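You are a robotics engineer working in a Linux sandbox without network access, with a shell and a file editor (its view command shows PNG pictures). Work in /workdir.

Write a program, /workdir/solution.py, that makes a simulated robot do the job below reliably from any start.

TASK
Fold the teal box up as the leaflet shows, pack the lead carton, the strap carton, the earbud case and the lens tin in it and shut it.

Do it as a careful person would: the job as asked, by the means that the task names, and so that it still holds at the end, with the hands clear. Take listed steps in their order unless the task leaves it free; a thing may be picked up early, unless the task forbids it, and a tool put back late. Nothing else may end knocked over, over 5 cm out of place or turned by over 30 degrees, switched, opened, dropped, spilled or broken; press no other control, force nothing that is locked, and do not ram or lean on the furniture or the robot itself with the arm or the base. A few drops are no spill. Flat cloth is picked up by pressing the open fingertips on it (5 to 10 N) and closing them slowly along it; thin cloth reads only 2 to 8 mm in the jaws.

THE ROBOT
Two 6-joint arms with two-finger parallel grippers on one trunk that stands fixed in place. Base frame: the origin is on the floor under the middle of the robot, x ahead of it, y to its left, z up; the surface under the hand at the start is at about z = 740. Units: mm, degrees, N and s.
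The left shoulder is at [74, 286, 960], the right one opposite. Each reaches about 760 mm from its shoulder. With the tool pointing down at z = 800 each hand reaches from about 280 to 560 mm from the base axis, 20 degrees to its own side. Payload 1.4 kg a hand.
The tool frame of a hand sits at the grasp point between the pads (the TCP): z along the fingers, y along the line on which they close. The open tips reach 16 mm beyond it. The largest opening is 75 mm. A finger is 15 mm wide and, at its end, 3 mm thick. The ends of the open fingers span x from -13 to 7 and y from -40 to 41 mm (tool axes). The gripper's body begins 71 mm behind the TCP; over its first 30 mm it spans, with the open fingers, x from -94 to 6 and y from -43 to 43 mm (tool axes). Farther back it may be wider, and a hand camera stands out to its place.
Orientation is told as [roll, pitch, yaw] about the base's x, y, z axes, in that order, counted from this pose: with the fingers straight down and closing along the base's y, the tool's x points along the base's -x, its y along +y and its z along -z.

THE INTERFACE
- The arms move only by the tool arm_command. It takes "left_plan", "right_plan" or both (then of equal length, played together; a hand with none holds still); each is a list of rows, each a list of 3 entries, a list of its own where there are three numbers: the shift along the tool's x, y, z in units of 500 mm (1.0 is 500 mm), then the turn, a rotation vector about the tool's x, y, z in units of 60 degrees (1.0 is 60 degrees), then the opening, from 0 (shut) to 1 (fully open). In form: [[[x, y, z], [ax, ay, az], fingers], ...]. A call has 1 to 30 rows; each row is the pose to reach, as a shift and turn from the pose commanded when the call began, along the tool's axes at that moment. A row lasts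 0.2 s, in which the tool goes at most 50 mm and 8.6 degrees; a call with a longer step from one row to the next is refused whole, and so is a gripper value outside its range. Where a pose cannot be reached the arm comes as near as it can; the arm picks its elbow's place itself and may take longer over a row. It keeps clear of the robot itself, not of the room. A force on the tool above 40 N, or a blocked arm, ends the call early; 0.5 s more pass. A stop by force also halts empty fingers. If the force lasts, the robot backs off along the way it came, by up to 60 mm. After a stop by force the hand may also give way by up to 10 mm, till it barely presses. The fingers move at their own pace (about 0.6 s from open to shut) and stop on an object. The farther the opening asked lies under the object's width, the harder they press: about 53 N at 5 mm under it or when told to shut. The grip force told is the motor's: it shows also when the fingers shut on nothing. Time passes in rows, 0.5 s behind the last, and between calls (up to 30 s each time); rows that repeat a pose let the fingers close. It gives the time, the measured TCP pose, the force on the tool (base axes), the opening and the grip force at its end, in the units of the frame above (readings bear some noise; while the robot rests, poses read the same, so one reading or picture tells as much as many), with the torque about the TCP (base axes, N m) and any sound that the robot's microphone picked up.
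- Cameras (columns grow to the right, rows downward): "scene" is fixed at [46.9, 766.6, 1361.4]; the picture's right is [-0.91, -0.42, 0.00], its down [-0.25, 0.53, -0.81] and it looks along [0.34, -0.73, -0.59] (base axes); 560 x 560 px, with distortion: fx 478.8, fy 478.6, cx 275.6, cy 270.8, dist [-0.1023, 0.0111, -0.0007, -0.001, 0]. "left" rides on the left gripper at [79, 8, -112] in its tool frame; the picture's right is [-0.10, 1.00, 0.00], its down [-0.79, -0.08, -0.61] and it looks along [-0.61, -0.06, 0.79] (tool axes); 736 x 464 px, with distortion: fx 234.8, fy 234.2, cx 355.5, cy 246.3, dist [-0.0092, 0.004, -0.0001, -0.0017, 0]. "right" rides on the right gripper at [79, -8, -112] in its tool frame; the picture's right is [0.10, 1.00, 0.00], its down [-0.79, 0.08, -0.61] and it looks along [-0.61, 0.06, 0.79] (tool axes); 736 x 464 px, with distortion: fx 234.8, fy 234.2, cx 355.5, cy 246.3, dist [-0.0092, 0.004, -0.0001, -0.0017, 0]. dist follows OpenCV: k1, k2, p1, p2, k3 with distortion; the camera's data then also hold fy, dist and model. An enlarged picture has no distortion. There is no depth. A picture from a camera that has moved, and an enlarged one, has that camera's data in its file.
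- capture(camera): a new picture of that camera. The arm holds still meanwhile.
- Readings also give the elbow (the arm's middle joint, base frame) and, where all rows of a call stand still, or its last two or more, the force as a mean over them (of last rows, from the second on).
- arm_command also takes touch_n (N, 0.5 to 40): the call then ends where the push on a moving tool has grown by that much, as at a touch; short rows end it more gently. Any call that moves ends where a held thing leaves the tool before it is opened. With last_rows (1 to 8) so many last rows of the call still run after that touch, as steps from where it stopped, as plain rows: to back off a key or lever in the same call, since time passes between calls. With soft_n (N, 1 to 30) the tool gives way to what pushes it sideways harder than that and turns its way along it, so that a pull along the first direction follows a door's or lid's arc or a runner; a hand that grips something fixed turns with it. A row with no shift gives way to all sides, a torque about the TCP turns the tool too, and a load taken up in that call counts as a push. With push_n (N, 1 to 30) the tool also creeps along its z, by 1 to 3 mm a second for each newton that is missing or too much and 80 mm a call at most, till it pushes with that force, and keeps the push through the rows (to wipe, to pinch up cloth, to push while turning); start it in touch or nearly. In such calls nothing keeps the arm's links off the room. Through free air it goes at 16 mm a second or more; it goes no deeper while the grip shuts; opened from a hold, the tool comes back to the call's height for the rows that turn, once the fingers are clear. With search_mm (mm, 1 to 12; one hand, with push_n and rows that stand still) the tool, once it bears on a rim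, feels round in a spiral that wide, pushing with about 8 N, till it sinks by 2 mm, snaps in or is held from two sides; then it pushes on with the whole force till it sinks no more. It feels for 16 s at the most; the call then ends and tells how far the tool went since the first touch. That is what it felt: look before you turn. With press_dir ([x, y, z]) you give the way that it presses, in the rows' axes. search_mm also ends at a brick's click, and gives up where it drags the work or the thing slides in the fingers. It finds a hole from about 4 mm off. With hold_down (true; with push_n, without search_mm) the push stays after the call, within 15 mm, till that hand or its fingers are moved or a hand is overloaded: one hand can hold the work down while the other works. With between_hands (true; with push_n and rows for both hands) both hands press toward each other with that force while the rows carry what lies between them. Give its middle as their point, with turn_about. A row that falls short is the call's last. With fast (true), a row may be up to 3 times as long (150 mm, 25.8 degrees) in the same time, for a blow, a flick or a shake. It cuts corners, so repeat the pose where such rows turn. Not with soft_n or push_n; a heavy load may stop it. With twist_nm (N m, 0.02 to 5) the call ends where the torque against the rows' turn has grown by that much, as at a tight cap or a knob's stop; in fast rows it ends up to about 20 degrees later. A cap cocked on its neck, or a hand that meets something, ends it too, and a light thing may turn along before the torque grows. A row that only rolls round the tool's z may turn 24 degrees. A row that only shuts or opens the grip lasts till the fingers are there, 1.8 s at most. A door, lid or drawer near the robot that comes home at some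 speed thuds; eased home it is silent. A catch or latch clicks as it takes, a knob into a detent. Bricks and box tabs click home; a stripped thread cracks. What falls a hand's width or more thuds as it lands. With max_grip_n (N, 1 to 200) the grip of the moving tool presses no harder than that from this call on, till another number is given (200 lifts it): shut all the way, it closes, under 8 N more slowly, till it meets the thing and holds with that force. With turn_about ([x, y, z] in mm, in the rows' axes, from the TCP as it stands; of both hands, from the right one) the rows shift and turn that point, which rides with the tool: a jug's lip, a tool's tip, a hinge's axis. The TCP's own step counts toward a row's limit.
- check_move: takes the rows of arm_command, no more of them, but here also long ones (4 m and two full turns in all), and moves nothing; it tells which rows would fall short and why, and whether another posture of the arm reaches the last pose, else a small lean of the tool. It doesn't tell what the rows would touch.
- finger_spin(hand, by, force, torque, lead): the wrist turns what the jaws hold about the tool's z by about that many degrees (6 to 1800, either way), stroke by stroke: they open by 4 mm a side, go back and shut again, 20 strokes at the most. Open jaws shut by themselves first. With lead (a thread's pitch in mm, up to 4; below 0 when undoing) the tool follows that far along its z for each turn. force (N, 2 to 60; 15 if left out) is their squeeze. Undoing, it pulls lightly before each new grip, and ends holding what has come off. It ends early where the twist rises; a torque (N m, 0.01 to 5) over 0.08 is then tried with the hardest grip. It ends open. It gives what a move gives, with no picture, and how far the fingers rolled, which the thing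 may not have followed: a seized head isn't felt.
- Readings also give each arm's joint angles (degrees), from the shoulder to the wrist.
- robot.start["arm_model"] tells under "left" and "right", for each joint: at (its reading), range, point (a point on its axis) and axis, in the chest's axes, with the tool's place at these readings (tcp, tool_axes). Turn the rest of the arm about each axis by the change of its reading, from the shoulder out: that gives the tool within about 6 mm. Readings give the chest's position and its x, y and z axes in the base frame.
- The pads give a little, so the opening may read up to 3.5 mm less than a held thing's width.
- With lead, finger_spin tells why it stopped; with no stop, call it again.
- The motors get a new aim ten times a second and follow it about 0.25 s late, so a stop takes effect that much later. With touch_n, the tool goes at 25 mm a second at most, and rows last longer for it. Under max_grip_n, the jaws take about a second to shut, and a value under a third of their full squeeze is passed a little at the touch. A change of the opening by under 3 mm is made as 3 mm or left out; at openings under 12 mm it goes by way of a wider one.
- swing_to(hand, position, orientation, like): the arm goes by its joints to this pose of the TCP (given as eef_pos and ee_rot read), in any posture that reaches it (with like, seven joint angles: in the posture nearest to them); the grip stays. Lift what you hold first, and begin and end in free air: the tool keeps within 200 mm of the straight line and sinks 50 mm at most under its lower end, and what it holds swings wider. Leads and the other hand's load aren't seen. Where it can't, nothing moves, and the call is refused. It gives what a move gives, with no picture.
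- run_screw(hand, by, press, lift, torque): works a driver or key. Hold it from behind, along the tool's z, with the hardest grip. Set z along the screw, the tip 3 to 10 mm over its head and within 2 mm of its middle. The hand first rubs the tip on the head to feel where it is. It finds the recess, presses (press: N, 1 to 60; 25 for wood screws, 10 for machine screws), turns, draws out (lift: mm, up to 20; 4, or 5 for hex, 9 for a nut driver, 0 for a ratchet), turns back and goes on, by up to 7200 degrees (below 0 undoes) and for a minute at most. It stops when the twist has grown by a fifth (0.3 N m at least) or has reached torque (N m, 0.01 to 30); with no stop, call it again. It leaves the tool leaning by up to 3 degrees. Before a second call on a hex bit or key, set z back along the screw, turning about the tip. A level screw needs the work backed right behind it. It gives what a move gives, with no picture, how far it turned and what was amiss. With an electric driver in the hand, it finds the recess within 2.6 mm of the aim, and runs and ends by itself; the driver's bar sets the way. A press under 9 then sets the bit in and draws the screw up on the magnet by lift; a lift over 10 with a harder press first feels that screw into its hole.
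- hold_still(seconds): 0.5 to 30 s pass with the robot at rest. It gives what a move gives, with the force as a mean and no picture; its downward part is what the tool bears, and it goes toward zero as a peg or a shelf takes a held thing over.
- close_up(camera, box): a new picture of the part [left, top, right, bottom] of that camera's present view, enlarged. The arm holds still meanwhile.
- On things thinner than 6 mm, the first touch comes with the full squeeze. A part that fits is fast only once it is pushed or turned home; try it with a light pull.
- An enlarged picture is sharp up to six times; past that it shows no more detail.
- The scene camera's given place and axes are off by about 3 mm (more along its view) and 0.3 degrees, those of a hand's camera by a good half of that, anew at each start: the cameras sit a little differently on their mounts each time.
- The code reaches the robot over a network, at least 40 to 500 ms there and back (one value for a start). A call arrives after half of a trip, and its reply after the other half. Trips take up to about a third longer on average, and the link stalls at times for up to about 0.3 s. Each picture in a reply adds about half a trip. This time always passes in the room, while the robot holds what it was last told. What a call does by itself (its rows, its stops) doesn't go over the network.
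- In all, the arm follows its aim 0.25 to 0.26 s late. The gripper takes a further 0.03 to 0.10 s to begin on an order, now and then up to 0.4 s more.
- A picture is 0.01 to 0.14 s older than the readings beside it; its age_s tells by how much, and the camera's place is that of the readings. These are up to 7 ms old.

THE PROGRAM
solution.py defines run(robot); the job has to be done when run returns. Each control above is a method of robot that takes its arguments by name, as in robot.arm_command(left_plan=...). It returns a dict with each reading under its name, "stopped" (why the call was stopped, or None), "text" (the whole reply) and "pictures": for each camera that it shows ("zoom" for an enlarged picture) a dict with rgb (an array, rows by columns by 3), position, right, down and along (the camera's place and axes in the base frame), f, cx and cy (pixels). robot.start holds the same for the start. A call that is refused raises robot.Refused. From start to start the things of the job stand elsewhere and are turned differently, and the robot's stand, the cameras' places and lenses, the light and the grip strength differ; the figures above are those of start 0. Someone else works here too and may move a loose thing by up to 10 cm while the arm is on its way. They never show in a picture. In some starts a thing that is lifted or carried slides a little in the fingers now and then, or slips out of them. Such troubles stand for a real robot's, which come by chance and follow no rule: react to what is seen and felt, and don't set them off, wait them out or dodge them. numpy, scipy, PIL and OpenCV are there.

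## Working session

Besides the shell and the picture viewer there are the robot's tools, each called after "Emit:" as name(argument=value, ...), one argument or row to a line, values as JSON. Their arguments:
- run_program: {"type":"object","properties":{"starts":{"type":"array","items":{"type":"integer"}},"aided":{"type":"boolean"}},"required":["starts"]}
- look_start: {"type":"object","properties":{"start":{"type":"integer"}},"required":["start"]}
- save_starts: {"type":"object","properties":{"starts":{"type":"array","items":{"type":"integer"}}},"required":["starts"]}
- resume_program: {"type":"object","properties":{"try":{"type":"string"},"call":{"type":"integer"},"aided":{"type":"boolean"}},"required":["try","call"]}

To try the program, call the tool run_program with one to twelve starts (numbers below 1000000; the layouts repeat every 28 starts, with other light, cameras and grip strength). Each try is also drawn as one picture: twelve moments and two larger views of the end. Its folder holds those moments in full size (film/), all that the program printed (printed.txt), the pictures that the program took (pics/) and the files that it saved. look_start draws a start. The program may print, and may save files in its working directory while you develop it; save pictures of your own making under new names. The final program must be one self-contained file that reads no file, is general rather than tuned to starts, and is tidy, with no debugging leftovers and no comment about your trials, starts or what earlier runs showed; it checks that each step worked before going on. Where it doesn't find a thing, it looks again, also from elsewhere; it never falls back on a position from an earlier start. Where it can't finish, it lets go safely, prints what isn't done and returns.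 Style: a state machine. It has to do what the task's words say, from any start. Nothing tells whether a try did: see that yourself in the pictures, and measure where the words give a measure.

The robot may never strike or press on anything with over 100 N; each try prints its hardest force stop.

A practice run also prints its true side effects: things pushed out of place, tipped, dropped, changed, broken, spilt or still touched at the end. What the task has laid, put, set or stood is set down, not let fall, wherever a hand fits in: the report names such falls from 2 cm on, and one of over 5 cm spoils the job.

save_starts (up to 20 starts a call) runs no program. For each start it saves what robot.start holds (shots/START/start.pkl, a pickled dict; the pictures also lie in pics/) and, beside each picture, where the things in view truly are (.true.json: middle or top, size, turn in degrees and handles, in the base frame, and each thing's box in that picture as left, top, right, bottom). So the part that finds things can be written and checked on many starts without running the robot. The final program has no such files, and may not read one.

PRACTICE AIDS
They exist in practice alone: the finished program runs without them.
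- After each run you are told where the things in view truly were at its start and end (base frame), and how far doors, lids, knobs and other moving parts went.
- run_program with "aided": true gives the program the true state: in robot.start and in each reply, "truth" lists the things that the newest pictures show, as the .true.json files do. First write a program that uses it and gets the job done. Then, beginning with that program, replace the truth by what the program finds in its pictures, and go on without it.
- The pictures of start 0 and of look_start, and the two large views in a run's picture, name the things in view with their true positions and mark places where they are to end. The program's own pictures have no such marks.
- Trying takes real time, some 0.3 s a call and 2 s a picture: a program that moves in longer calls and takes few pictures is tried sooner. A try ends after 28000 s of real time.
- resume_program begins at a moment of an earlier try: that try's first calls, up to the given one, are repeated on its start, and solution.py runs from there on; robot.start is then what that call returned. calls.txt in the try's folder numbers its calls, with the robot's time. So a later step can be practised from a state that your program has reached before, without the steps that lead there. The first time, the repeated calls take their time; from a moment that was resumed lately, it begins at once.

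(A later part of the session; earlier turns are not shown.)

Emit:
run_program(
  starts=[26],
  aided=true,
)

```text
start 26: the program crashed; ended at 7 s after 4 calls; force stops 0; side effects: none; picture: runs/037_start26/film.png
truly, at the start (base frame, mm): teal box middle [451.0, 101.0, 741.0], turned 1.0 degrees; lead carton middle [348.0, -240.0, 750.0], turned 31.0 degrees; teal box inside top [451.0, 102.0, 743.0], turned 1.0 degrees; strap carton middle [307.0, -84.0, 748.0], turned 18.0 degrees; earbud case middle [502.0, -375.0, 750.0], turned 60.0 degrees; lens tin middle [497.0, -198.0, 749.0], turned 52.0 degrees; teal box left front ear middle [331.0, -5.0, 741.0], turned to -0.0 degrees (shut 90.0, open 0.0); teal box left side middle [328.0, 98.0, 741.0], turned to 0.0 degrees (shut 90.0, open 0.0); teal box front wall middle [454.0, -3.0, 741.0], turned to -0.0 degrees (shut 90.0, open 0.0); teal box left back ear middle [326.0, 200.0, 741.0], turned to 0.0 degrees (shut 90.0, open 0.0); teal box wall top middle [455.0, -32.0, 741.0], turned to -0.0 degrees (shut 90.0, open 0.0); teal box inner wall middle [455.0, -62.0, 741.0], turned to -0.0 degrees (shut 90.0, open 0.0); teal box back wall middle [449.0, 204.0, 741.0], turned to -0.0 degrees (shut 90.0, open 0.0); yellow lead middle [337.0, -535.0, 742.0]; small yellow plug middle [457.0, -511.0, 744.0], turned -90.0 degrees; teal box left lid wing middle [334.0, 302.0, 741.0], turned to 0.0 degrees (shut 90.0, open 0.0)
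truly, at the end (base frame, mm): teal box middle [451.0, 101.0, 741.0], turned 1.0 degrees; lead carton middle [348.0, -240.0, 750.0], turned 31.0 degrees; teal box inside top [451.0, 102.0, 743.0], turned 1.0 degrees; strap carton middle [307.0, -84.0, 748.0], turned 18.0 degrees; earbud case middle [502.0, -375.0, 750.0], turned 60.0 degrees; lens tin middle [497.0, -198.0, 749.0], turned 52.0 degrees; teal box left side middle [328.0, 98.0, 741.0], turned to 0.0 degrees (shut 90.0, open 0.0); teal box left back ear middle [326.0, 200.0, 741.0], turned to 0.0 degrees (shut 90.0, open 0.0); teal box left front ear middle [331.0, -5.0, 741.0], turned to -0.0 degrees (shut 90.0, open 0.0); teal box back wall middle [449.0, 204.0, 741.0], turned to -0.0 degrees (shut 90.0, open 0.0); teal box front wall middle [454.0, -3.0, 741.0], turned to -0.0 degrees (shut 90.0, open 0.0); teal box left lid wing middle [334.0, 302.0, 741.0], turned to 0.0 degrees (shut 90.0, open 0.0); teal box wall top middle [455.0, -32.0, 741.0], turned to -0.0 degrees (shut 90.0, open 0.0); teal box lid middle [446.0, 302.0, 741.0], turned to 0.0 degrees (shut 90.0, open 0.0); teal box inner wall middle [455.0, -62.0, 741.0], turned to -0.0 degrees (shut 90.0, open 0.0); teal box right side middle [574.0, 104.0, 741.0], turned to 0.0 degrees (shut 90.0, open 0.0)
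truly, parts that move: teal box left front ear turns from 90 (shut) to 0 (open) degrees: -0 at the start, -0 to -0 on the way, -0 at the end; teal box left side turns from 90 (shut) to 0 (open) degrees: 0 at the start, 0 to 0 on the way, 0 at the end; teal box front wall turns from 90 (shut) to 0 (open) degrees: -0 at the start, -0 to -0 on the way, -0 at the end; teal box left back ear turns from 90 (shut) to 0 (open) degrees: 0 at the start, 0 to 0 on the way, 0 at the end; teal box wall top turns from 90 (shut) to 0 (open) degrees: -0 at the start, -0 to -0 on the way, -0 at the end; teal box inner wall turns from 90 (shut) to 0 (open) degrees: -0 at the start, -0 to -0 on the way, -0 at the end; teal box back wall turns from 90 (shut) to 0 (open) degrees: -0 at the start, -0 to -0 on the way, -0 at the end; teal box left lid wing turns from 90 (shut) to 0 (open) degrees: 0 at the start, 0 to 0 on the way, 0 at the end
Traceback (most recent call last):
  File "solution.py", line 858, in run
    side(G,'left side',Frame.on_table(400,110,0))
    ~~~~^^^^^^^^^^^^^^^^^^^^^^^^^^^^^^^^^^^^^^^^^
  File "solution.py", line 844, in side
    pinch_up(G,L,name,(sd@p.axis)*25,sd); G.look(L,{name:(0,40)}); G.mark()
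    ~~~~~~~~^^^^^^^^^^^^^^^^^^^^^^^^^^^^
  File "solution.py", line 706, in pinch_up
    bench.look(arm)
    ~~~~~~~~~~^^^^^
  File "solution.py", line 825, in look
    try: return Bench.look(s,arm,ranges,**k)
                ~~~~~~~~~~^^^^^^^^^^^^^^^^^^
  File "solution.py", line 644, in look
    fit = measure_box(self.arms.picture(arm.name), arm.error @ self.box, self.angles, ranges)
  File "solution.py", line 823, in spy
    pickle.dump(dump((P.data,)+a+(s.spy.angles(),)),open(f'look_{s.spy.n:03d}.pkl','wb')); return f
    ~~~~~~~~~~~^^^^^^^^^^^^^^^^^^^^^^^^^^^^^^^^^^^^^^^^^^^^^^^^^^^^^^^^^^^^^^^^^^^^^^^^^^
_pickle.PicklingError: Can't pickle <class '<run_path>.Frame'>: import of module '<run_path>' failed
```

```bash
cd /workdir; ls; wc -l src/* dev/*; cat src/a_geom.py src/b_arms.py
```

```text
dev
pics
runs
shots
solution.py
src
start0
tmp
   98 src/a_geom.py
  210 src/b_arms.py
  260 src/c_sight.py
  113 src/d_bench.py
   79 src/e_folds.py
   15 dev/e1.py
   13 dev/e10.py
   17 dev/e11.py
   27 dev/e12.py
   51 dev/e13.py
   21 dev/e14.py
   23 dev/e15.py
   26 dev/e16.py
   18 dev/e17.py
   10 dev/e2.py
   18 dev/e3.py
   12 dev/e4.py
   17 dev/e5.py
   15 dev/e6.py
   15 dev/e7.py
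   22 dev/e8.py
   22 dev/e9.py
   50 dev/fit0.py
   80 dev/harness.py
  104 dev/lib0.py
   69 dev/lib1.py
    4 dev/load.py
    6 dev/mk.py
    2 dev/model0.py
   23 dev/p1.py
   22 dev/p2.py
   22 dev/p3.py
   20 dev/p4.py
   16 dev/rect.py
   16 dev/sheet.py
   17 dev/sum.py
   17 dev/t1.py
   19 dev/t2.py
   11 dev/t3.py
   15 dev/t4.py
   23 dev/t5.py
   13 dev/t6.py
   24 dev/t7.py
   15 dev/top.py
 1690 total
from collections import namedtuple

import cv2
import numpy as np
from scipy.ndimage import map_coordinates
from scipy.spatial.transform import Rotation

TABLE_Z = 740.0
U, V, W = np.eye(3)
ZERO = np.zeros(3)
TOOL_DOWN = np.diag([-1.0, 1.0, -1.0])
HANDS = ("left", "right")


class Trouble(Exception):
    """A step cannot be done or did not work."""


# ---------------------------------------------------------------- geometry

def vec(*values):
    return np.array(values, float)


def unit(a):
    return a / np.linalg.norm(a)


def sin(deg):
    return np.sin(np.radians(deg))


def cos(deg):
    return np.cos(np.radians(deg))


def wrap(deg, period=360.0):
    return (deg + period / 2) % period - period / 2


def from_rotvec(deg):
    return cv2.Rodrigues(np.radians(np.asarray(deg, float)))[0]


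def to_rotvec(R):
    return np.degrees(Rotation.from_matrix(R).as_rotvec())


def turn(axis, deg):
    return from_rotvec(unit(np.asarray(axis, float)) * deg)


def heading(direction):
    return np.degrees(np.arctan2(direction[1], direction[0]))


def tool(yaw, pitch=0.0, roll=0.0):
    """Tool axes for the angles in which the robot reads its orientation."""
    return turn(W, yaw) @ turn(V, pitch) @ turn(U, roll) @ TOOL_DOWN


class Frame:
    """A rigid placement: local coordinates to outer ones."""

    def __init__(self, R=np.eye(3), t=ZERO):
        self.R, self.t = np.array(R, float), np.array(t, float)

    def __call__(self, points):
        return np.asarray(points, float) @ self.R.T + self.t

    def __matmul__(self, other):
        return Frame(self.R @ other.R, self(other.t))

    def inverse(self):
        return Frame(self.R.T, -self.R.T @ self.t)

    @staticmethod
    def about(point, R):
        return Frame(R, point - R @ point)

    @staticmethod
    def on_table(x, y, yaw):
        return Frame(turn(W, yaw), (x, y, TABLE_Z))

    @property
    def yaw(self):
        return heading(self.R[:, 0])


def apart(a, b):
    """Distance and angle between two frames."""
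    return np.linalg.norm(b.t - a.t), np.linalg.norm(to_rotvec(b.R @ a.R.T))


def between(a, b, share):
    return Frame(from_rotvec(share * to_rotvec(b.R @ a.R.T)) @ a.R, a.t + share * (b.t - a.t))


# -------------------------------------------------------------------- arms

JOINTS = [0, 1, 3, 4, 5, 6]                       # the readings that belong to moving joints
JOINT_PLAY = vec(0.27, 1.05, 0.8, 0.78, 0.78, 0.75)  # degrees by which friction holds a joint back
JOINT_SAG = vec(0.0, 0.1, 0.17, 0.05, 0.1, 0.0)
JOINT_STIFFNESS = vec(80, 80, 80, 11, 11, 11)     # N m / rad
TIP = 16.0                                        # fingertips beyond the TCP
OPEN = 75.0

# A way point: the middle between the fingertips, the tool axes, the opening, the force that the
# hand is to exert and its point of attack seen from that middle. None keeps the last value.
At = namedtuple("At", "tip R gap push lever", defaults=(None, None, None, None, ZERO))


class Chain:
    """Kinematics of one arm, from the model that the robot tells."""

    def __init__(self, model, chest):
        self.zero = np.array(model["at"])[JOINTS]
        self.low, self.high = np.array(model["range"], float)[JOINTS].T
        self.points = chest(np.array(model["point"])[JOINTS])
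        self.axes = np.array([unit(chest.R @ a) for a in np.array(model["axis"])[JOINTS]])
        axes = Rotation.from_matrix(np.array(model["tool_axes"]).T).as_matrix()
        self.tcp = chest @ Frame(axes, model["tcp"])

    def forward(self, q):
        """The TCP's frame, and each joint's point and axis."""
        R, t, points, axes = np.eye(3), ZERO, [], []
        for point, axis, angle in zip(self.points, self.axes, q - self.zero):
            points.append(R @ point + t)
            axes.append(R @ axis)
            Q = from_rotvec(axis * angle)
            R, t = R @ Q, t + R @ (point - Q @ point)
        return Frame(R, t) @ self.tcp, np.array(points), np.array(axes)

    def inverse(self, goal, q, margin=1.0):
        """Joint angles near q for a TCP frame, and how far they miss it."""
        for _ in range(30):
            tcp, points, axes = self.forward(q)
            miss = np.r_[goal.t - tcp.t, np.radians(to_rotvec(goal.R @ tcp.R.T)) * 200]
            if np.linalg.norm(miss) < 0.1:
                break
            J = np.vstack([np.cross(axes, tcp.t - points).T, axes.T * 200])
            step = np.degrees(np.linalg.solve(J.T @ J + 25 * np.eye(6), J.T @ miss))
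            q = np.clip(q + step * min(1, 20 / np.abs(step).max()), self.low + margin, self.high - margin)
        return q, np.linalg.norm(miss)

    def solve(self, goal, margin=1.0):
        """Like inverse, from the usual elbow-up posture."""
        shoulder = self.points[0]
        bearing = heading(goal.t - shoulder)
        roll = wrap(heading(goal.R[:, 1]) - 90 - bearing)
        return self.inverse(goal, vec(-bearing, 40, 95, 35, 90, np.clip(-roll, -110, 110)), margin)


class Arm:
    """One arm: what it is meant to do, what it was told, and what it reads."""

    def __init__(self, name, reading):
        self.name = name
        chest = Frame(np.array(reading["chest axes"]).T, reading["chest position"])
        self.chain = Chain(reading["arm_model"][name], chest)
        self.error = Frame()        # base frame to this arm's own idea of it
        self.gap = OPEN
        self.read(reading)
        self.start_over()

    def read(self, reading):
        roll, pitch, yaw = reading[self.name + "_ee_rot"]
        self.tcp = Frame(tool(yaw, pitch, roll), reading[self.name + "_eef_pos"])
        self.joints = np.array(reading[self.name + "_joint angles"])[JOINTS]
        self.force = np.array(reading[self.name + "_wrist_force"])
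        self.opening = reading[self.name + "_finger_gap"]
        self.squeeze = reading[self.name + "_finger_force"]

    def start_over(self):
        self.told, self.aim = self.tcp, self.joints
        self.sense, self.trim, self.load = np.zeros(6), np.zeros(6), np.zeros(6)

    def tip_in(self, frame, tcp=None):
        """The frame of the fingertips' middle, as measured, in the given frame."""
        return (self.error @ frame).inverse() @ (tcp or self.tcp) @ Frame(t=W * TIP)

    def aim_in(self, frame):
        return self.tip_in(frame, self.chain.forward(self.aim)[0])

    def tcp_for(self, frame, tip, R):
        return self.error @ frame @ Frame(R, tip - TIP * R[:, 2])

    def row(self, q, load, gap):
        """The pose to tell so that the soft, sticky joints come to q and exert the load."""
        self.sense = np.clip(self.sense + (q - self.aim) / 0.12, -1, 1)
        self.aim, self.load, self.gap = q, load, gap
        tcp, points, axes = self.chain.forward(q)
        torque = np.cross(axes, (tcp(W * TIP) - points) / 1000) @ load[:3] + axes @ load[3:]
        told = q + JOINT_PLAY * self.sense - JOINT_SAG + self.trim + np.degrees(torque / JOINT_STIFFNESS)
        return self.chain.forward(np.clip(told, self.chain.low + 0.5, self.chain.high - 0.5))[0], gap

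    def stations(self, frame, way):
        """Fingertip frame, load and opening: now and at each way point."""
        result = [(self.aim_in(frame), self.load, self.gap)]
        for at in way:
            now, load, gap = result[-1]
            if at.push is not None:
                load = np.r_[frame.R @ at.push, frame.R @ np.cross(at.lever, at.push) / 1000]
            result.append((Frame(now.R if at.R is None else at.R, now.t if at.tip is None else at.tip),
                           load, gap if at.gap is None else at.gap))
        return result

    def along(self, frame, stations, counts):
        """Joint angles, loads and openings for straight lines between the stations."""
        q, steps = self.aim, []
        for (now, load, gap), (goal, new_load, new_gap), count in zip(stations, stations[1:], counts):
            for s in np.arange(1, count + 1) / count:
                tip = between(now, goal, s)
                q, miss = self.chain.inverse(self.tcp_for(frame, tip.t, tip.R), q)
                if miss > 6:
                    raise Trouble(f"the {self.name} hand cannot reach {frame(tip.t).round()}")
                steps.append((q, load + s * (new_load - load), gap + s * (new_gap - gap) if new_gap else 0.0))
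        return steps

    def reaches(self, frame, way):
        """Whether all way points are in reach with some joint travel to spare."""
        return all(self.chain.solve(self.tcp_for(frame, at.tip, at.R), 5.0)[1] < 1 for at in way)

    def across(self, frame, at):
        """The same for a swing by the joints, through free air."""
        goal = self.tcp_for(frame, at.tip, at.R)
        q, miss = self.chain.solve(goal)
        if miss > 6:
            raise Trouble(f"the {self.name} hand cannot reach {goal.t.round()} {q.round()}")
        count = int(np.ceil(max(np.abs(q - self.aim) / vec(4, 4, 4, 6, 6, 7)) + 1e-6))
        gap = self.gap if at.gap is None else at.gap
        return [(self.aim + s * (q - self.aim), np.zeros(6), gap) for s in np.arange(1, count + 1) / count]


class Arms:
    """Sends the motions of both arms and takes their pictures."""

    def __init__(self, robot):
        self.robot = robot
        self.left, self.right = (Arm(name, robot.start) for name in HANDS)

    def call(self, control, **arguments):
        reply = getattr(self.robot, control)(**arguments)
        if "left_eef_pos" in reply:
            self.left.read(reply)
            self.right.read(reply)
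        return reply

    def move(self, frame, ways, speed=20.0, spin=6.0, **options):
        """Lead the arms of the dict through their way points, in step; speeds are per row."""
        stations = {arm: arm.stations(frame, way) for arm, way in ways.items()}
        counts = np.ones(max(map(len, ways.values())), int)
        for own in stations.values():
            for k, ((now, load, _), (goal, new_load, _)) in enumerate(zip(own, own[1:])):
                shift, swing = apart(now, goal)
                rows = max(shift / speed, swing / spin, np.linalg.norm((new_load - load)[:3]) / 5)
                counts[k] = max(counts[k], np.ceil(rows - 1e-3))
        self.play({arm: arm.along(frame, own, counts) for arm, own in stations.items()}, **options)

    def swing(self, frame, goals):
        self.play({arm: arm.across(frame, at) for arm, at in goals.items()})

    def settle(self, arm):
        """Take out what the joints' friction has left of a move."""
        miss = arm.aim - arm.joints
        off = np.abs(miss) > vec(0.12, 0.12, 0.15, 0.35, 0.35, 0.6)
        if off.any():
            onward = off & (miss * arm.sense > 0.9 * np.abs(miss))
            arm.trim = np.where(onward, miss, 0.0)
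            arm.sense = np.where(off, np.sign(miss), arm.sense)
            self.play({arm: [(arm.aim, arm.load, arm.gap)] * 2})
            arm.trim = np.zeros(6)

    def play(self, steps, **options):
        rows = self.short_rows({arm: [arm.row(*step) for step in own] for arm, own in steps.items()})
        for first in range(0, len(rows), 30):
            part, plans = rows[first:first + 30], {}
            for arm in steps:
                back = arm.told.inverse()
                plans[arm.name + "_plan"] = [[(back(pose.t) / 500).tolist(), (to_rotvec(back.R @ pose.R) / 60).tolist(),
                                              float(np.clip(gap / OPEN, 0, 1))]
                                             for pose, gap in (row[arm] for row in part)]
                arm.told = part[-1][arm][0]
            reply = self.call("arm_command", **plans, **options)
            if reply["stopped"] or "out of reach" in reply["text"]:
                for arm in steps:
                    arm.start_over()
                why = [line for line in reply["text"].splitlines() if "out of reach" in line]
                raise Trouble(f"a move ended early: {reply['stopped'] or why[0]}")

    @staticmethod
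    def short_rows(poses):
        """Rows for all arms together, none longer than the robot takes them."""
        last, rows = {arm: arm.told for arm in poses}, []
        for k in range(max(map(len, poses.values()))):
            goal = {arm: own[min(k, len(own) - 1)] for arm, own in poses.items()}
            count = int(np.max([vec(*apart(last[arm], goal[arm][0])) / (48, 8.4) for arm in poses])) + 1
            rows += [{arm: (between(last[arm], pose, s), gap) for arm, (pose, gap) in goal.items()}
                     for s in np.arange(1, count + 1) / count]
            last = {arm: pose for arm, (pose, _) in goal.items()}
        return rows

    def picture(self, camera, box=None):
        if box is None:
            return Picture(self.call("capture", camera=camera)["pictures"][camera])
        return Picture(self.call("close_up", camera=camera, box=[float(b) for b in box])["pictures"]["zoom"])
```

```bash
cd /workdir; cat src/c_sight.py src/d_bench.py src/e_folds.py
```

```text
# ----------------------------------------------------------------- pictures

class Picture:
    """A picture with its camera."""

    def __init__(self, data):
        self.rgb = data["rgb"]
        self.height, self.width = self.rgb.shape[:2]
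        self.camera = Frame(np.array([data["right"], data["down"], data["along"]]).T, data["position"])
        self.focal = vec(data["f"], data.get("fy", data["f"]))
        self.centre = vec(data["cx"], data["cy"])
        self.dist = np.array(data.get("dist", np.zeros(5)), float)
        smooth = cv2.GaussianBlur(self.rgb.astype(np.float32), (0, 0), 0.6)
        self.teal = (smooth[..., 1:].mean(-1) - smooth[..., 0]) / (smooth.mean(-1) + 12)

    def project(self, points):
        local = (np.asarray(points, float) - self.camera.t) @ self.camera.R
        depth = np.maximum(local[..., 2], 1.0)
        x, y = local[..., 0] / depth, local[..., 1] / depth
        k1, k2, p1, p2, k3 = self.dist
        r2 = x * x + y * y
        k = 1 + k1 * r2 + k2 * r2 ** 2 + k3 * r2 ** 3
        bent = np.stack([x * k + 2 * p1 * x * y + p2 * (r2 + 2 * x * x),
                         y * k + p1 * (r2 + 2 * y * y) + 2 * p2 * x * y], -1)
        return np.where((r2 < 4)[..., None], bent * self.focal + self.centre, -1e4)

    def rays(self, pixels):
        K = np.array([[self.focal[0], 0, self.centre[0]], [0, self.focal[1], self.centre[1]], [0, 0, 1]])
        flat = cv2.undistortPoints(np.asarray(pixels, float).reshape(-1, 1, 2), K, self.dist)[:, 0]
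        return np.c_[flat, np.ones(len(flat))] @ self.camera.R.T

    def holds(self, pixels, border=3):
        x, y = pixels[..., 0], pixels[..., 1]
        return (x > border) & (x < self.width - border) & (y > border) & (y < self.height - border)

    @staticmethod
    def sample(image, pixels):
        return map_coordinates(image, [pixels[..., 1], pixels[..., 0]], order=1, mode="nearest")


# ------------------------------------------------------------------ the box
# Box frame: u across the blank, v towards the lid, w up from the table; origin under the
# middle of the bottom. Panels are given as they lie in the flat blank.

CARD = 2.7


class Panel:
    def __init__(self, parent, hinge, outward, outline, creases, holes=()):
        self.parent, self.outward = parent, outward
        self.hinge = vec(*hinge, CARD / 2)
        self.axis = np.cross(outward, W)
        self.outline = np.array(outline, float)
        self.length = ((self.outline - hinge) @ outward[:2]).max()
        rim = np.array(self.rim_of(self.outline, creases, 1)
                       + [point for hole in holes for point in self.rim_of(np.array(hole), (), -1)])
        self.rim, self.normals, self.on_crease = rim[:, :3], rim[:, 3:6], rim[:, 6] > 0
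        self.corner = self.outline.min(0) - 2
        self.mask = np.zeros(((self.outline.max(0) - self.corner + 2) * 2).astype(int)[::-1], np.uint8)
        cv2.fillPoly(self.mask, [np.round((np.array(line) - self.corner) * 2).astype(np.int32)
                                 for line in (outline, *holes)], 1)

    @staticmethod
    def rim_of(line, creases, side):
        ends = np.roll(line, -1, 0)
        side = side * np.sign((line[:, 0] * ends[:, 1] - line[:, 1] * ends[:, 0]).sum())
        rim = []
        for index, (a, b) in enumerate(zip(line, ends)):
            size = np.linalg.norm(b - a)
            along = (b - a) / size
            rim += [(*(a + along * s), CARD / 2, side * along[1], -side * along[0], 0, index in creases)
                    for s in np.arange(2.5, size - 2.5, 4.0)]
        return rim

    def covers(self, points):
        cell = np.round((points[..., :2] - self.corner) * 2).astype(int)
        return self.mask[np.clip(cell[..., 1], 0, self.mask.shape[0] - 1),
                         np.clip(cell[..., 0], 0, self.mask.shape[1] - 1)] > 0


def blank_panels():
    def both(half):
        return half + [(-u, v) for u, v in half[::-1]]

    slots = [[(s * 34.7, -73.5), (s * 71.3, -73.5), (s * 71.3, -69), (s * 34.7, -69)] for s in (-1, 1)]
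    panels = {
        "bottom": Panel(None, (0, 0), V, both([(96.6, -76.7), (96.6, 76.6)]), (0, 1, 2, 3), slots),
        "front": Panel("bottom", (0, -76.7), -V, both([(97, -76.7), (97, -129.7)]), (1, 3)),
        "top": Panel("front", (0, -129.7), -V, both([(93.2, -129.7), (93.2, -136.3)]), (1, 3)),
        "inner": Panel("top", (0, -136.3), -V, both([(93, -136.3), (90.3, -187.5), (70, -187.5), (68, -190.5),
                                                    (37, -190.5), (35.5, -187.5)]), (11,)),
        "back": Panel("bottom", (0, 76.6), V, both([(96, 76.6), (96, 129.7)]), (1, 3)),
        "lid": Panel("back", (0, 129.7), V, both([(92.3, 129.7), (92.3, 272.6)]), (0, 1, 2, 3)),
        "flap": Panel("lid", (0, 272.6), V, both([(86.5, 272.6), (75, 314.5)]), (3,)),
    }
    wing = [(92.3, 135), (98, 136.5), (108.5, 141), (118.5, 151), (127.5, 165), (136.3, 183), (136.3, 245.7),
            (92.3, 263)]
    ear = [(98.7, 73.3), (146.7, 73.3), (146.7, 114), (136.8, 132.6), (98.7, 132.6)]
    for s, side in ((-1, "left"), (1, "right")):
        panels[f"{side} side"] = Panel("bottom", (s * 96.6, 0), s * U, [
            (s * 96.6, -73.3), (s * 148.5, -73.3), (s * 148.5, 73.3), (s * 96.6, 73.3)], (0, 2, 3))
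        panels[f"{side} wing"] = Panel("lid", (s * 92.3, 210), s * U, [(s * u, v) for u, v in wing], (7,))
        for e, end in ((-1, "front"), (1, "back")):
            panels[f"{side} {end} ear"] = Panel(f"{side} side", (s * 122, e * 73.3), e * V,
                                                [(s * u, e * v) for u, v in ear], (0,))
    return panels


PANELS = blank_panels()
HINGES = [name for name in PANELS if name != "bottom"]
RIM_PANEL = np.concatenate([[k] * len(p.rim) for k, p in enumerate(PANELS.values())])
RIM_CREASE = np.concatenate([p.on_crease for p in PANELS.values()])


def panel_frames(pose, angles):
    """For each panel, where its points in the flat blank have got to."""
    frames = {"bottom": pose}
    for name in HINGES:
        panel = PANELS[name]
        frames[name] = frames[panel.parent] @ Frame.about(panel.hinge, turn(panel.axis, angles[name]))
    return frames


def card_in_the_way(frames, eye, points):
    """Per panel and point: where the ray from the eye meets the panel, 1 being the point itself."""
    hits = np.full((len(PANELS), len(points)), np.inf)
    for k, (name, panel) in enumerate(PANELS.items()):
        back = frames[name].inverse()
        start = back(eye)
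        ray = back(points) - start
        share = (CARD / 2 - start[2]) / np.where(np.abs(ray[:, 2]) < 1e-6, 1e-6, ray[:, 2])
        met = (share > 0) & (share < 50)
        met[met] = panel.covers(start + share[met, None] * ray[met])
        hits[k, met] = share[met]
    return hits


Rim = namedtuple("Rim", "points pixels across panel")


def visible_rim(picture, frames):
    """The points of the card's rim at which the picture should change from teal to something else."""
    eye = picture.camera.t
    points, normals, faces = [], [], []
    for name, panel in PANELS.items():
        frame = frames[name]
        face = frame.R[:, 2] * np.sign((eye - frame(panel.hinge)) @ frame.R[:, 2])
        points.append(frame(panel.rim) + face * CARD / 2)
        normals.append(panel.normals @ frame.R.T)
        faces.append(np.tile(face, (len(panel.rim), 1)))
    points, normals, faces = map(np.concatenate, (points, normals, faces))
    sight = eye - points
    distance = np.linalg.norm(sight, axis=1)
    sight /= distance[:, None]
    pixels = picture.project(points)
    tangent = picture.project(points + np.cross(faces, normals)) - pixels
    across = tangent[:, ::-1] * (1, -1) / (np.linalg.norm(tangent, axis=1)[:, None] + 1e-9)
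    stretch = ((picture.project(points + normals) - pixels) * across).sum(1)
    across *= np.sign(stretch)[:, None]
    scale = picture.focal[0] / distance
    facing, cut = (faces * sight).sum(1), (normals * sight).sum(1)
    beyond = points + normals * np.clip(1.6 / (np.abs(stretch) + 1e-6), 1.2, 12)[:, None] - faces * CARD / 2
    hits = card_in_the_way(frames, eye, np.r_[points - normals - faces * CARD / 2, beyond])
    hits[RIM_PANEL, np.arange(len(points))] = np.inf
    hidden, behind = hits.min(0).reshape(2, -1)
    shows_cut = ~RIM_CREASE & (cut * CARD * scale > 1.2) & (behind > 1.01)
    good = picture.holds(pixels) & (hidden > 0.995) & (facing > 0.12) & (np.isinf(behind) | shows_cut)
    return Rim(points[good], pixels[good], across[good], RIM_PANEL[good])


def find_edges(picture, rim, reach):
    """For each rim point, the offset in pixels to the nearest change from teal to brown, or nan."""
    offsets = np.arange(-reach - 3, reach + 4.01, 0.5)
    profile = picture.sample(picture.teal, rim.pixels[:, None] + rim.across[:, None] * offsets[:, None])
    drop = profile[:, 4:-8] - profile[:, 8:-4]
    before, at, after = drop[:, :-2], drop[:, 1:-1], drop[:, 2:]
    outside = np.lib.stride_tricks.sliding_window_view(profile[:, 7:-1], 7, axis=1)
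    low, last = outside.min(-1), outside[..., -1]
    not_grey = (low < -0.12) | (last > low + 0.12)
    edge = (at >= before) & (at > after) & (at > 0.17) & (profile[:, 3:-11] > 0.3) & not_grey
    places = offsets[7:-7]
    nearest = np.where(edge, np.abs(places), np.inf).argmin(1)
    pick = np.arange(len(nearest)), nearest
    curve = np.minimum(before[pick] - 2 * at[pick] + after[pick], -1e-6)
    return np.where(edge[pick], places[nearest] + 0.25 * (before[pick] - after[pick]) / curve, np.nan)


def unveiled(picture, rim):
    """Which rim points are not behind the grey robot."""
    inside = picture.sample(picture.teal, rim.pixels - 2 * rim.across)
    outside = picture.sample(picture.teal, rim.pixels + 2 * rim.across)
    return (inside > 0.3) | (inside < -0.15) | (outside < -0.15)


def moved_by(name):
    """Which panels turn with a hinge."""
    def below(panel):
        return panel is not None and (panel == name or below(PANELS[panel].parent))
    return np.array([below(panel) for panel in PANELS])


MOVED_BY = {name: moved_by(name) for name in HINGES}
Fit = namedtuple("Fit", "pose angles matched share")


def fit_box(picture, pose, angles, loose=(), ignore=(), reaches=(24, 16, 10, 6, 4, 3, 2)):
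    """Fit the box's pose, and the loose hinges' angles, to the edges in a picture."""
    angles, first, total = dict(angles), dict(angles), np.zeros(6)
    ignored = np.any([MOVED_BY[name] for name in ignore] + [np.zeros(len(PANELS), bool)], 0)
    for reach in reaches:
        for _ in range(2):
            frames = panel_frames(pose, angles)
            rim = visible_rim(picture, frames)
            rim = Rim(*(part[~ignored[rim.panel]] for part in rim))
            offsets = find_edges(picture, rim, reach)
            found = ~np.isnan(offsets)
            if found.sum() < 12:
                return Fit(pose, angles, 0, 0.0)
            points, pixels, across, panel = (part[found] for part in rim)
            offsets, middle = offsets[found], points.mean(0)
            motions = [np.tile(axis, (len(points), 1)) for axis in np.eye(3)]
            motions += [np.cross(axis, points - middle) * np.radians(1) for axis in np.eye(3)]
            for name in loose:
                frame, own = frames[name], PANELS[name]
                motions.append(np.cross(frame.R @ own.axis, points - frame(own.hinge))
                               * np.radians(1) * MOVED_BY[name][panel, None])
            J = np.array([((picture.project(points + 0.1 * m) - pixels) * across).sum(1) * 10 for m in motions]).T
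            doubt = np.r_[25, 25, 6, 2, 2, 8, np.full(len(loose), 10.0)]
            prior = (reach / doubt) ** 2
            gone = np.r_[total, [angles[name] - first[name] for name in loose]]
            step = np.zeros(len(doubt))
            for _ in range(3):
                weight = 1 / (1 + ((offsets - J @ step) / (reach / 4)) ** 2)
                step = np.linalg.solve(J.T @ (J * weight[:, None]) + np.diag(prior),
                                       J.T @ (weight * offsets) - prior * gone)
            total += step[:6]
            pose = Frame(t=step[:3]) @ Frame.about(middle, from_rotvec(step[3:6])) @ pose
            for name, change in zip(loose, step[6:]):
                angles[name] += change
    matched = int((np.abs(offsets) < 1.2).sum())
    return Fit(pose, angles, matched, matched / max(matched, unveiled(picture, rim).sum(), 1))


def agreement(picture, pose, angles, reach=3):
    """Rim points that the picture confirms, less those that it refutes."""
    rim = visible_rim(picture, panel_frames(pose, angles))
    closeness = np.nan_to_num(1 - (find_edges(picture, rim, reach) / (reach + 1)) ** 2)
    return closeness.sum() - 0.5 * ((closeness == 0) & unveiled(picture, rim)).sum()


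def measure_box(picture, pose, angles, ranges):
    """Like fit_box, for hinges of which no more is known than a range of angles."""
    pose, angles = fit_box(picture, pose, angles, ignore=ranges).pose, dict(angles)
    for name, (low, high) in ranges.items():
        expected = angles[name]
        angles[name] = max(np.arange(low, high + 1, 2.0), key=lambda angle: agreement(
            picture, pose, {**angles, name: angle}) - 0.03 * abs(angle - expected))
    return fit_box(picture, pose, angles, list(ranges), reaches=(4, 3, 2))


# ---------------------------------------------------------------- the bench

SPRING_BACK = 20.0      # degrees that a crease gives back
HOLD = 18.0             # N with which one hand holds the box down
CLEAR = 120.0           # height at which the fingertips pass over the walls
WORLD = Frame()


def leaning(camera_side, lean=0.0):
    """Fingers down, the camera on the given side, and the hand leaning to that side."""
    return tool(heading(camera_side) - 180, -lean)


def finger(tip, R, side, gap, push=ZERO):
    """The way point that puts the fingertip on the given side of the hand at tip."""
    half = R[:, 1] * np.sign(R[:, 1] @ side) * gap / 2
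    return At(tip - half, R, gap, push, half)


class Bench:
    """The arms, and what is known of the box."""

    def __init__(self, robot):
        self.arms = Arms(robot)
        self.left, self.right = self.arms.left, self.arms.right
        self.box = None
        self.angles = dict.fromkeys(HINGES, 0.0)
        self.box_touched = False

    @property
    def near(self):
        """The box's side that faces the robot."""
        return -U * np.sign(self.box.R[0, 0])

    def own_side(self, arm):
        return V * np.sign(self.box.R[1, 1]) * (1 if arm is self.left else -1)

    def hands_for(self, end):
        """The arm at that end of the box, and the other one."""
        return (self.left, self.right) if self.own_side(self.left) @ end > 0 else (self.right, self.left)

    def move(self, arm, *way, **options):
        self.arms.move(self.box, {arm: way}, **options)

    def tip(self, arm):
        return arm.aim_in(self.box).t

    def rise(self, arm, height=CLEAR):
        tip = self.tip(arm)
        self.move(arm, At(push=ZERO), At(tip + W * max(height - tip[2], 0)), speed=25)

    def travel(self, arm, at, height=CLEAR):
        """Up, over and down to a way point."""
        if self.tip(arm)[2] < height - 10:
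            self.rise(arm, height)
        above = at.tip + W * max(height - at.tip[2], 0)
        steps = arm.across(self.box, at._replace(tip=above))
        self.arms.play({arm: steps})
        if above[2] > at.tip[2]:
            self.move(arm, at)

    def park(self, arm):
        if self.tip(arm)[2] < CLEAR - 10:
            self.rise(arm)
        self.arms.swing(WORLD, {arm: At(vec(290, 330 if arm is self.left else -330, 960), tool(0), OPEN)})

    def choose(self, arm, plan, options):
        """The first option for which the arm reaches all of the plan's way points."""
        for option in options:
            if arm.reaches(self.box, plan(option)):
                return option
        raise Trouble(f"the {arm.name} hand cannot reach the box there")

    def look(self, arm, ranges={}):
        """Find the box, and the angles of the hinges given, in a picture of that hand."""
        fit = measure_box(self.arms.picture(arm.name), arm.error @ self.box, self.angles, ranges)
        if fit.matched < 40 or fit.share < 0.45:
            raise Trouble(f"the {arm.name} hand does not see the box as expected")
        if self.box_touched:
            seen = arm.error.inverse() @ fit.pose
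            self.box, self.box_touched = Frame.on_table(*seen.t[:2], seen.yaw), False
        arm.error, self.angles = fit.pose @ self.box.inverse(), fit.angles
        return fit

    def bear_down(self, arm, at, force):
        """Press with that force where the hand stands; the readings correct the first guess."""
        self.move(arm, at._replace(push=-W * force * 0.8), speed=4)
        force = force * 0.8 + np.clip(force - arm.force[2], -8, 8)
        self.move(arm, At(push=-W * force, lever=at.lever))
        self.box_touched = True
        return force

    def hold(self, arm, spot, height=CARD):
        """Hold the box down at a spot with both fingertips; returns the force told."""
        def way(lean):
            R = leaning(self.own_side(arm), lean)
            tip = spot + W * (height + 6 * sin(lean))
            return [At(tip - R[:, 2] * CLEAR, R, 50.0), At(tip + W * 12, R, 50.0), At(tip, R, 50.0)]

        above, over, down = way(self.choose(arm, way, (22, 27, 32)))
        self.travel(arm, above, 100)
        self.look(arm)
        self.move(arm, over)
        self.move(arm, down, speed=4)
        return self.bear_down(arm, down, HOLD)

    def against(self, arm, way, holder, force, **options):
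        """Lead one hand along the way while the holder takes up its push."""
        counter = [At(push=-W * force - 0.5 * at.push * (1, 1, 0)) for at in way]
        self.arms.move(self.box, {arm: way, holder: counter}, **options)
        self.box_touched = True


# -------------------------------------------------------------------- folds

def pinch_up(bench, arm, name, along, camera_side):
    """Raise a flat flap's edge: one fingertip holds the card down, the other takes the edge up."""
    panel = PANELS[name]
    length, out = panel.length, panel.outward
    edge = (panel.hinge + panel.axis * along + out * length) * (1, 1, 0)
    wide = min(OPEN, length + 23)

    def outer(roll, gap, height=0.0, force=0.0, share=1.0):
        at = finger(edge + out * 7 + W * (height + 6 * sin(lean)), turn(panel.axis, roll) @ leaning(camera_side, lean),
                    out, gap, -W * force)
        return at._replace(lever=at.lever * share)

    def inner(roll, force, gap=length + 2, share=1.0):
        at = finger(edge - out * (length + 7) + W * (CARD + 6 * sin(lean)),
                    turn(panel.axis, roll) @ leaning(camera_side, lean), -out, length + 13, -W * force)
        return at._replace(gap=gap, lever=at.lever * share)

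    for lean in (0, 6, 12, 18, 24):
        if arm.reaches(bench.box, [outer(-3, wide, 60), outer(-7, wide), inner(20, 0)]):
            break
    top = bench.choose(arm, lambda roll: [inner(roll, 0)], (28, 24, 20))
    bench.travel(arm, outer(-3, wide, 60))
    bench.look(arm)
    bench.move(arm, outer(-3, wide, 9))
    bench.arms.settle(arm)
    bench.bear_down(arm, outer(-3, wide, share=0), 9)
    bench.move(arm, outer(-3, length + 7, force=9, share=0), outer(-7, length + 7, force=9),
               outer(-7, length + 16, force=9), outer(-2, length + 16, force=9, share=0))
    force = bench.bear_down(arm, inner(-2, 0, length + 16, 0.7), 24)
    bench.move(arm, *[inner(-2, force, share=0.7)] * 5, max_grip_n=13)
    note("squeeze", arm.opening - length, arm.squeeze, arm.force)
    bench.move(arm, inner(0, force), inner(top, force), spin=2)
    note("rolled", arm.opening - length, arm.squeeze, arm.force)
    bench.move(arm, inner(top - 8, force), inner(top - 8, 8, wide), inner(top - 12, 0, wide), spin=4, max_grip_n=200)
    bench.move(arm, outer(0, wide, 70))
    bench.angles[name] += 10


def wall_point(panel, angle, radius):
    """A point of a wall's outer face."""
    return panel.hinge + turn(panel.axis, angle) @ (panel.outward * radius - W * CARD / 2)


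def push_wall(bench, name, top, holding):
    """Push a side wall up by its edge with one pad, while the other hand holds the box."""
    panel, arm, start = PANELS[name], bench.left, bench.angles[name]
    side = bench.own_side(arm)
    depth = np.clip(wall_point(panel, start, panel.length)[2] - 3, 3, 20)

    def pad(angle, lean, force=1.0, back=0.0):
        tip = wall_point(panel, angle, panel.length) + side * 42 + panel.outward * back
        tip[2] -= np.interp(angle, (60, 90), (depth, 24))
        push = -panel.outward * np.interp(angle, (15, 45, 90), (8, 6, 5)) + W * np.interp(angle, (10, 40), (2, 0))
        return finger(tip, leaning(side, lean), panel.outward, 36, push * force)

    lean = bench.choose(arm, lambda lean: [pad(start, lean, 0, 8), pad(top, lean)], (16, 22, 28))
    ready = pad(start, lean, 0, 8)
    bench.travel(arm, ready._replace(tip=ready.tip + W * 50), 70)
    bench.look(arm)
    force = holding()
    bench.move(arm, ready._replace(tip=ready.tip + W * 8), ready, speed=10)
    way = [pad(start, lean)._replace(push=-panel.outward * 5)] + [pad(angle, lean) for angle in np.linspace(start, top, 9)]
    bench.against(arm, way, bench.right, force, speed=4)
    note("pushed", arm.tip_in(bench.box).t - bench.tip(arm), arm.force, arm.squeeze)
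    if top < 80:
        back = [pad(angle, lean, share) for angle, share in ((top - 10, 0.5), (top - 25, 0))]
        bench.against(arm, back + [pad(top - 25, lean, 0, 8)], bench.right, force, speed=5)
        bench.angles[name] = top - SPRING_BACK
    return lean


def gripped_wall(bench, name, angle, lean, gap=0.0, force=0.0):
    panel, side = PANELS[name], bench.own_side(bench.left)
    swing = turn(panel.axis, angle - 90)
    return At(panel.hinge + swing @ W * 28 + side * 42, swing @ leaning(side, lean), gap, -W * force)
```

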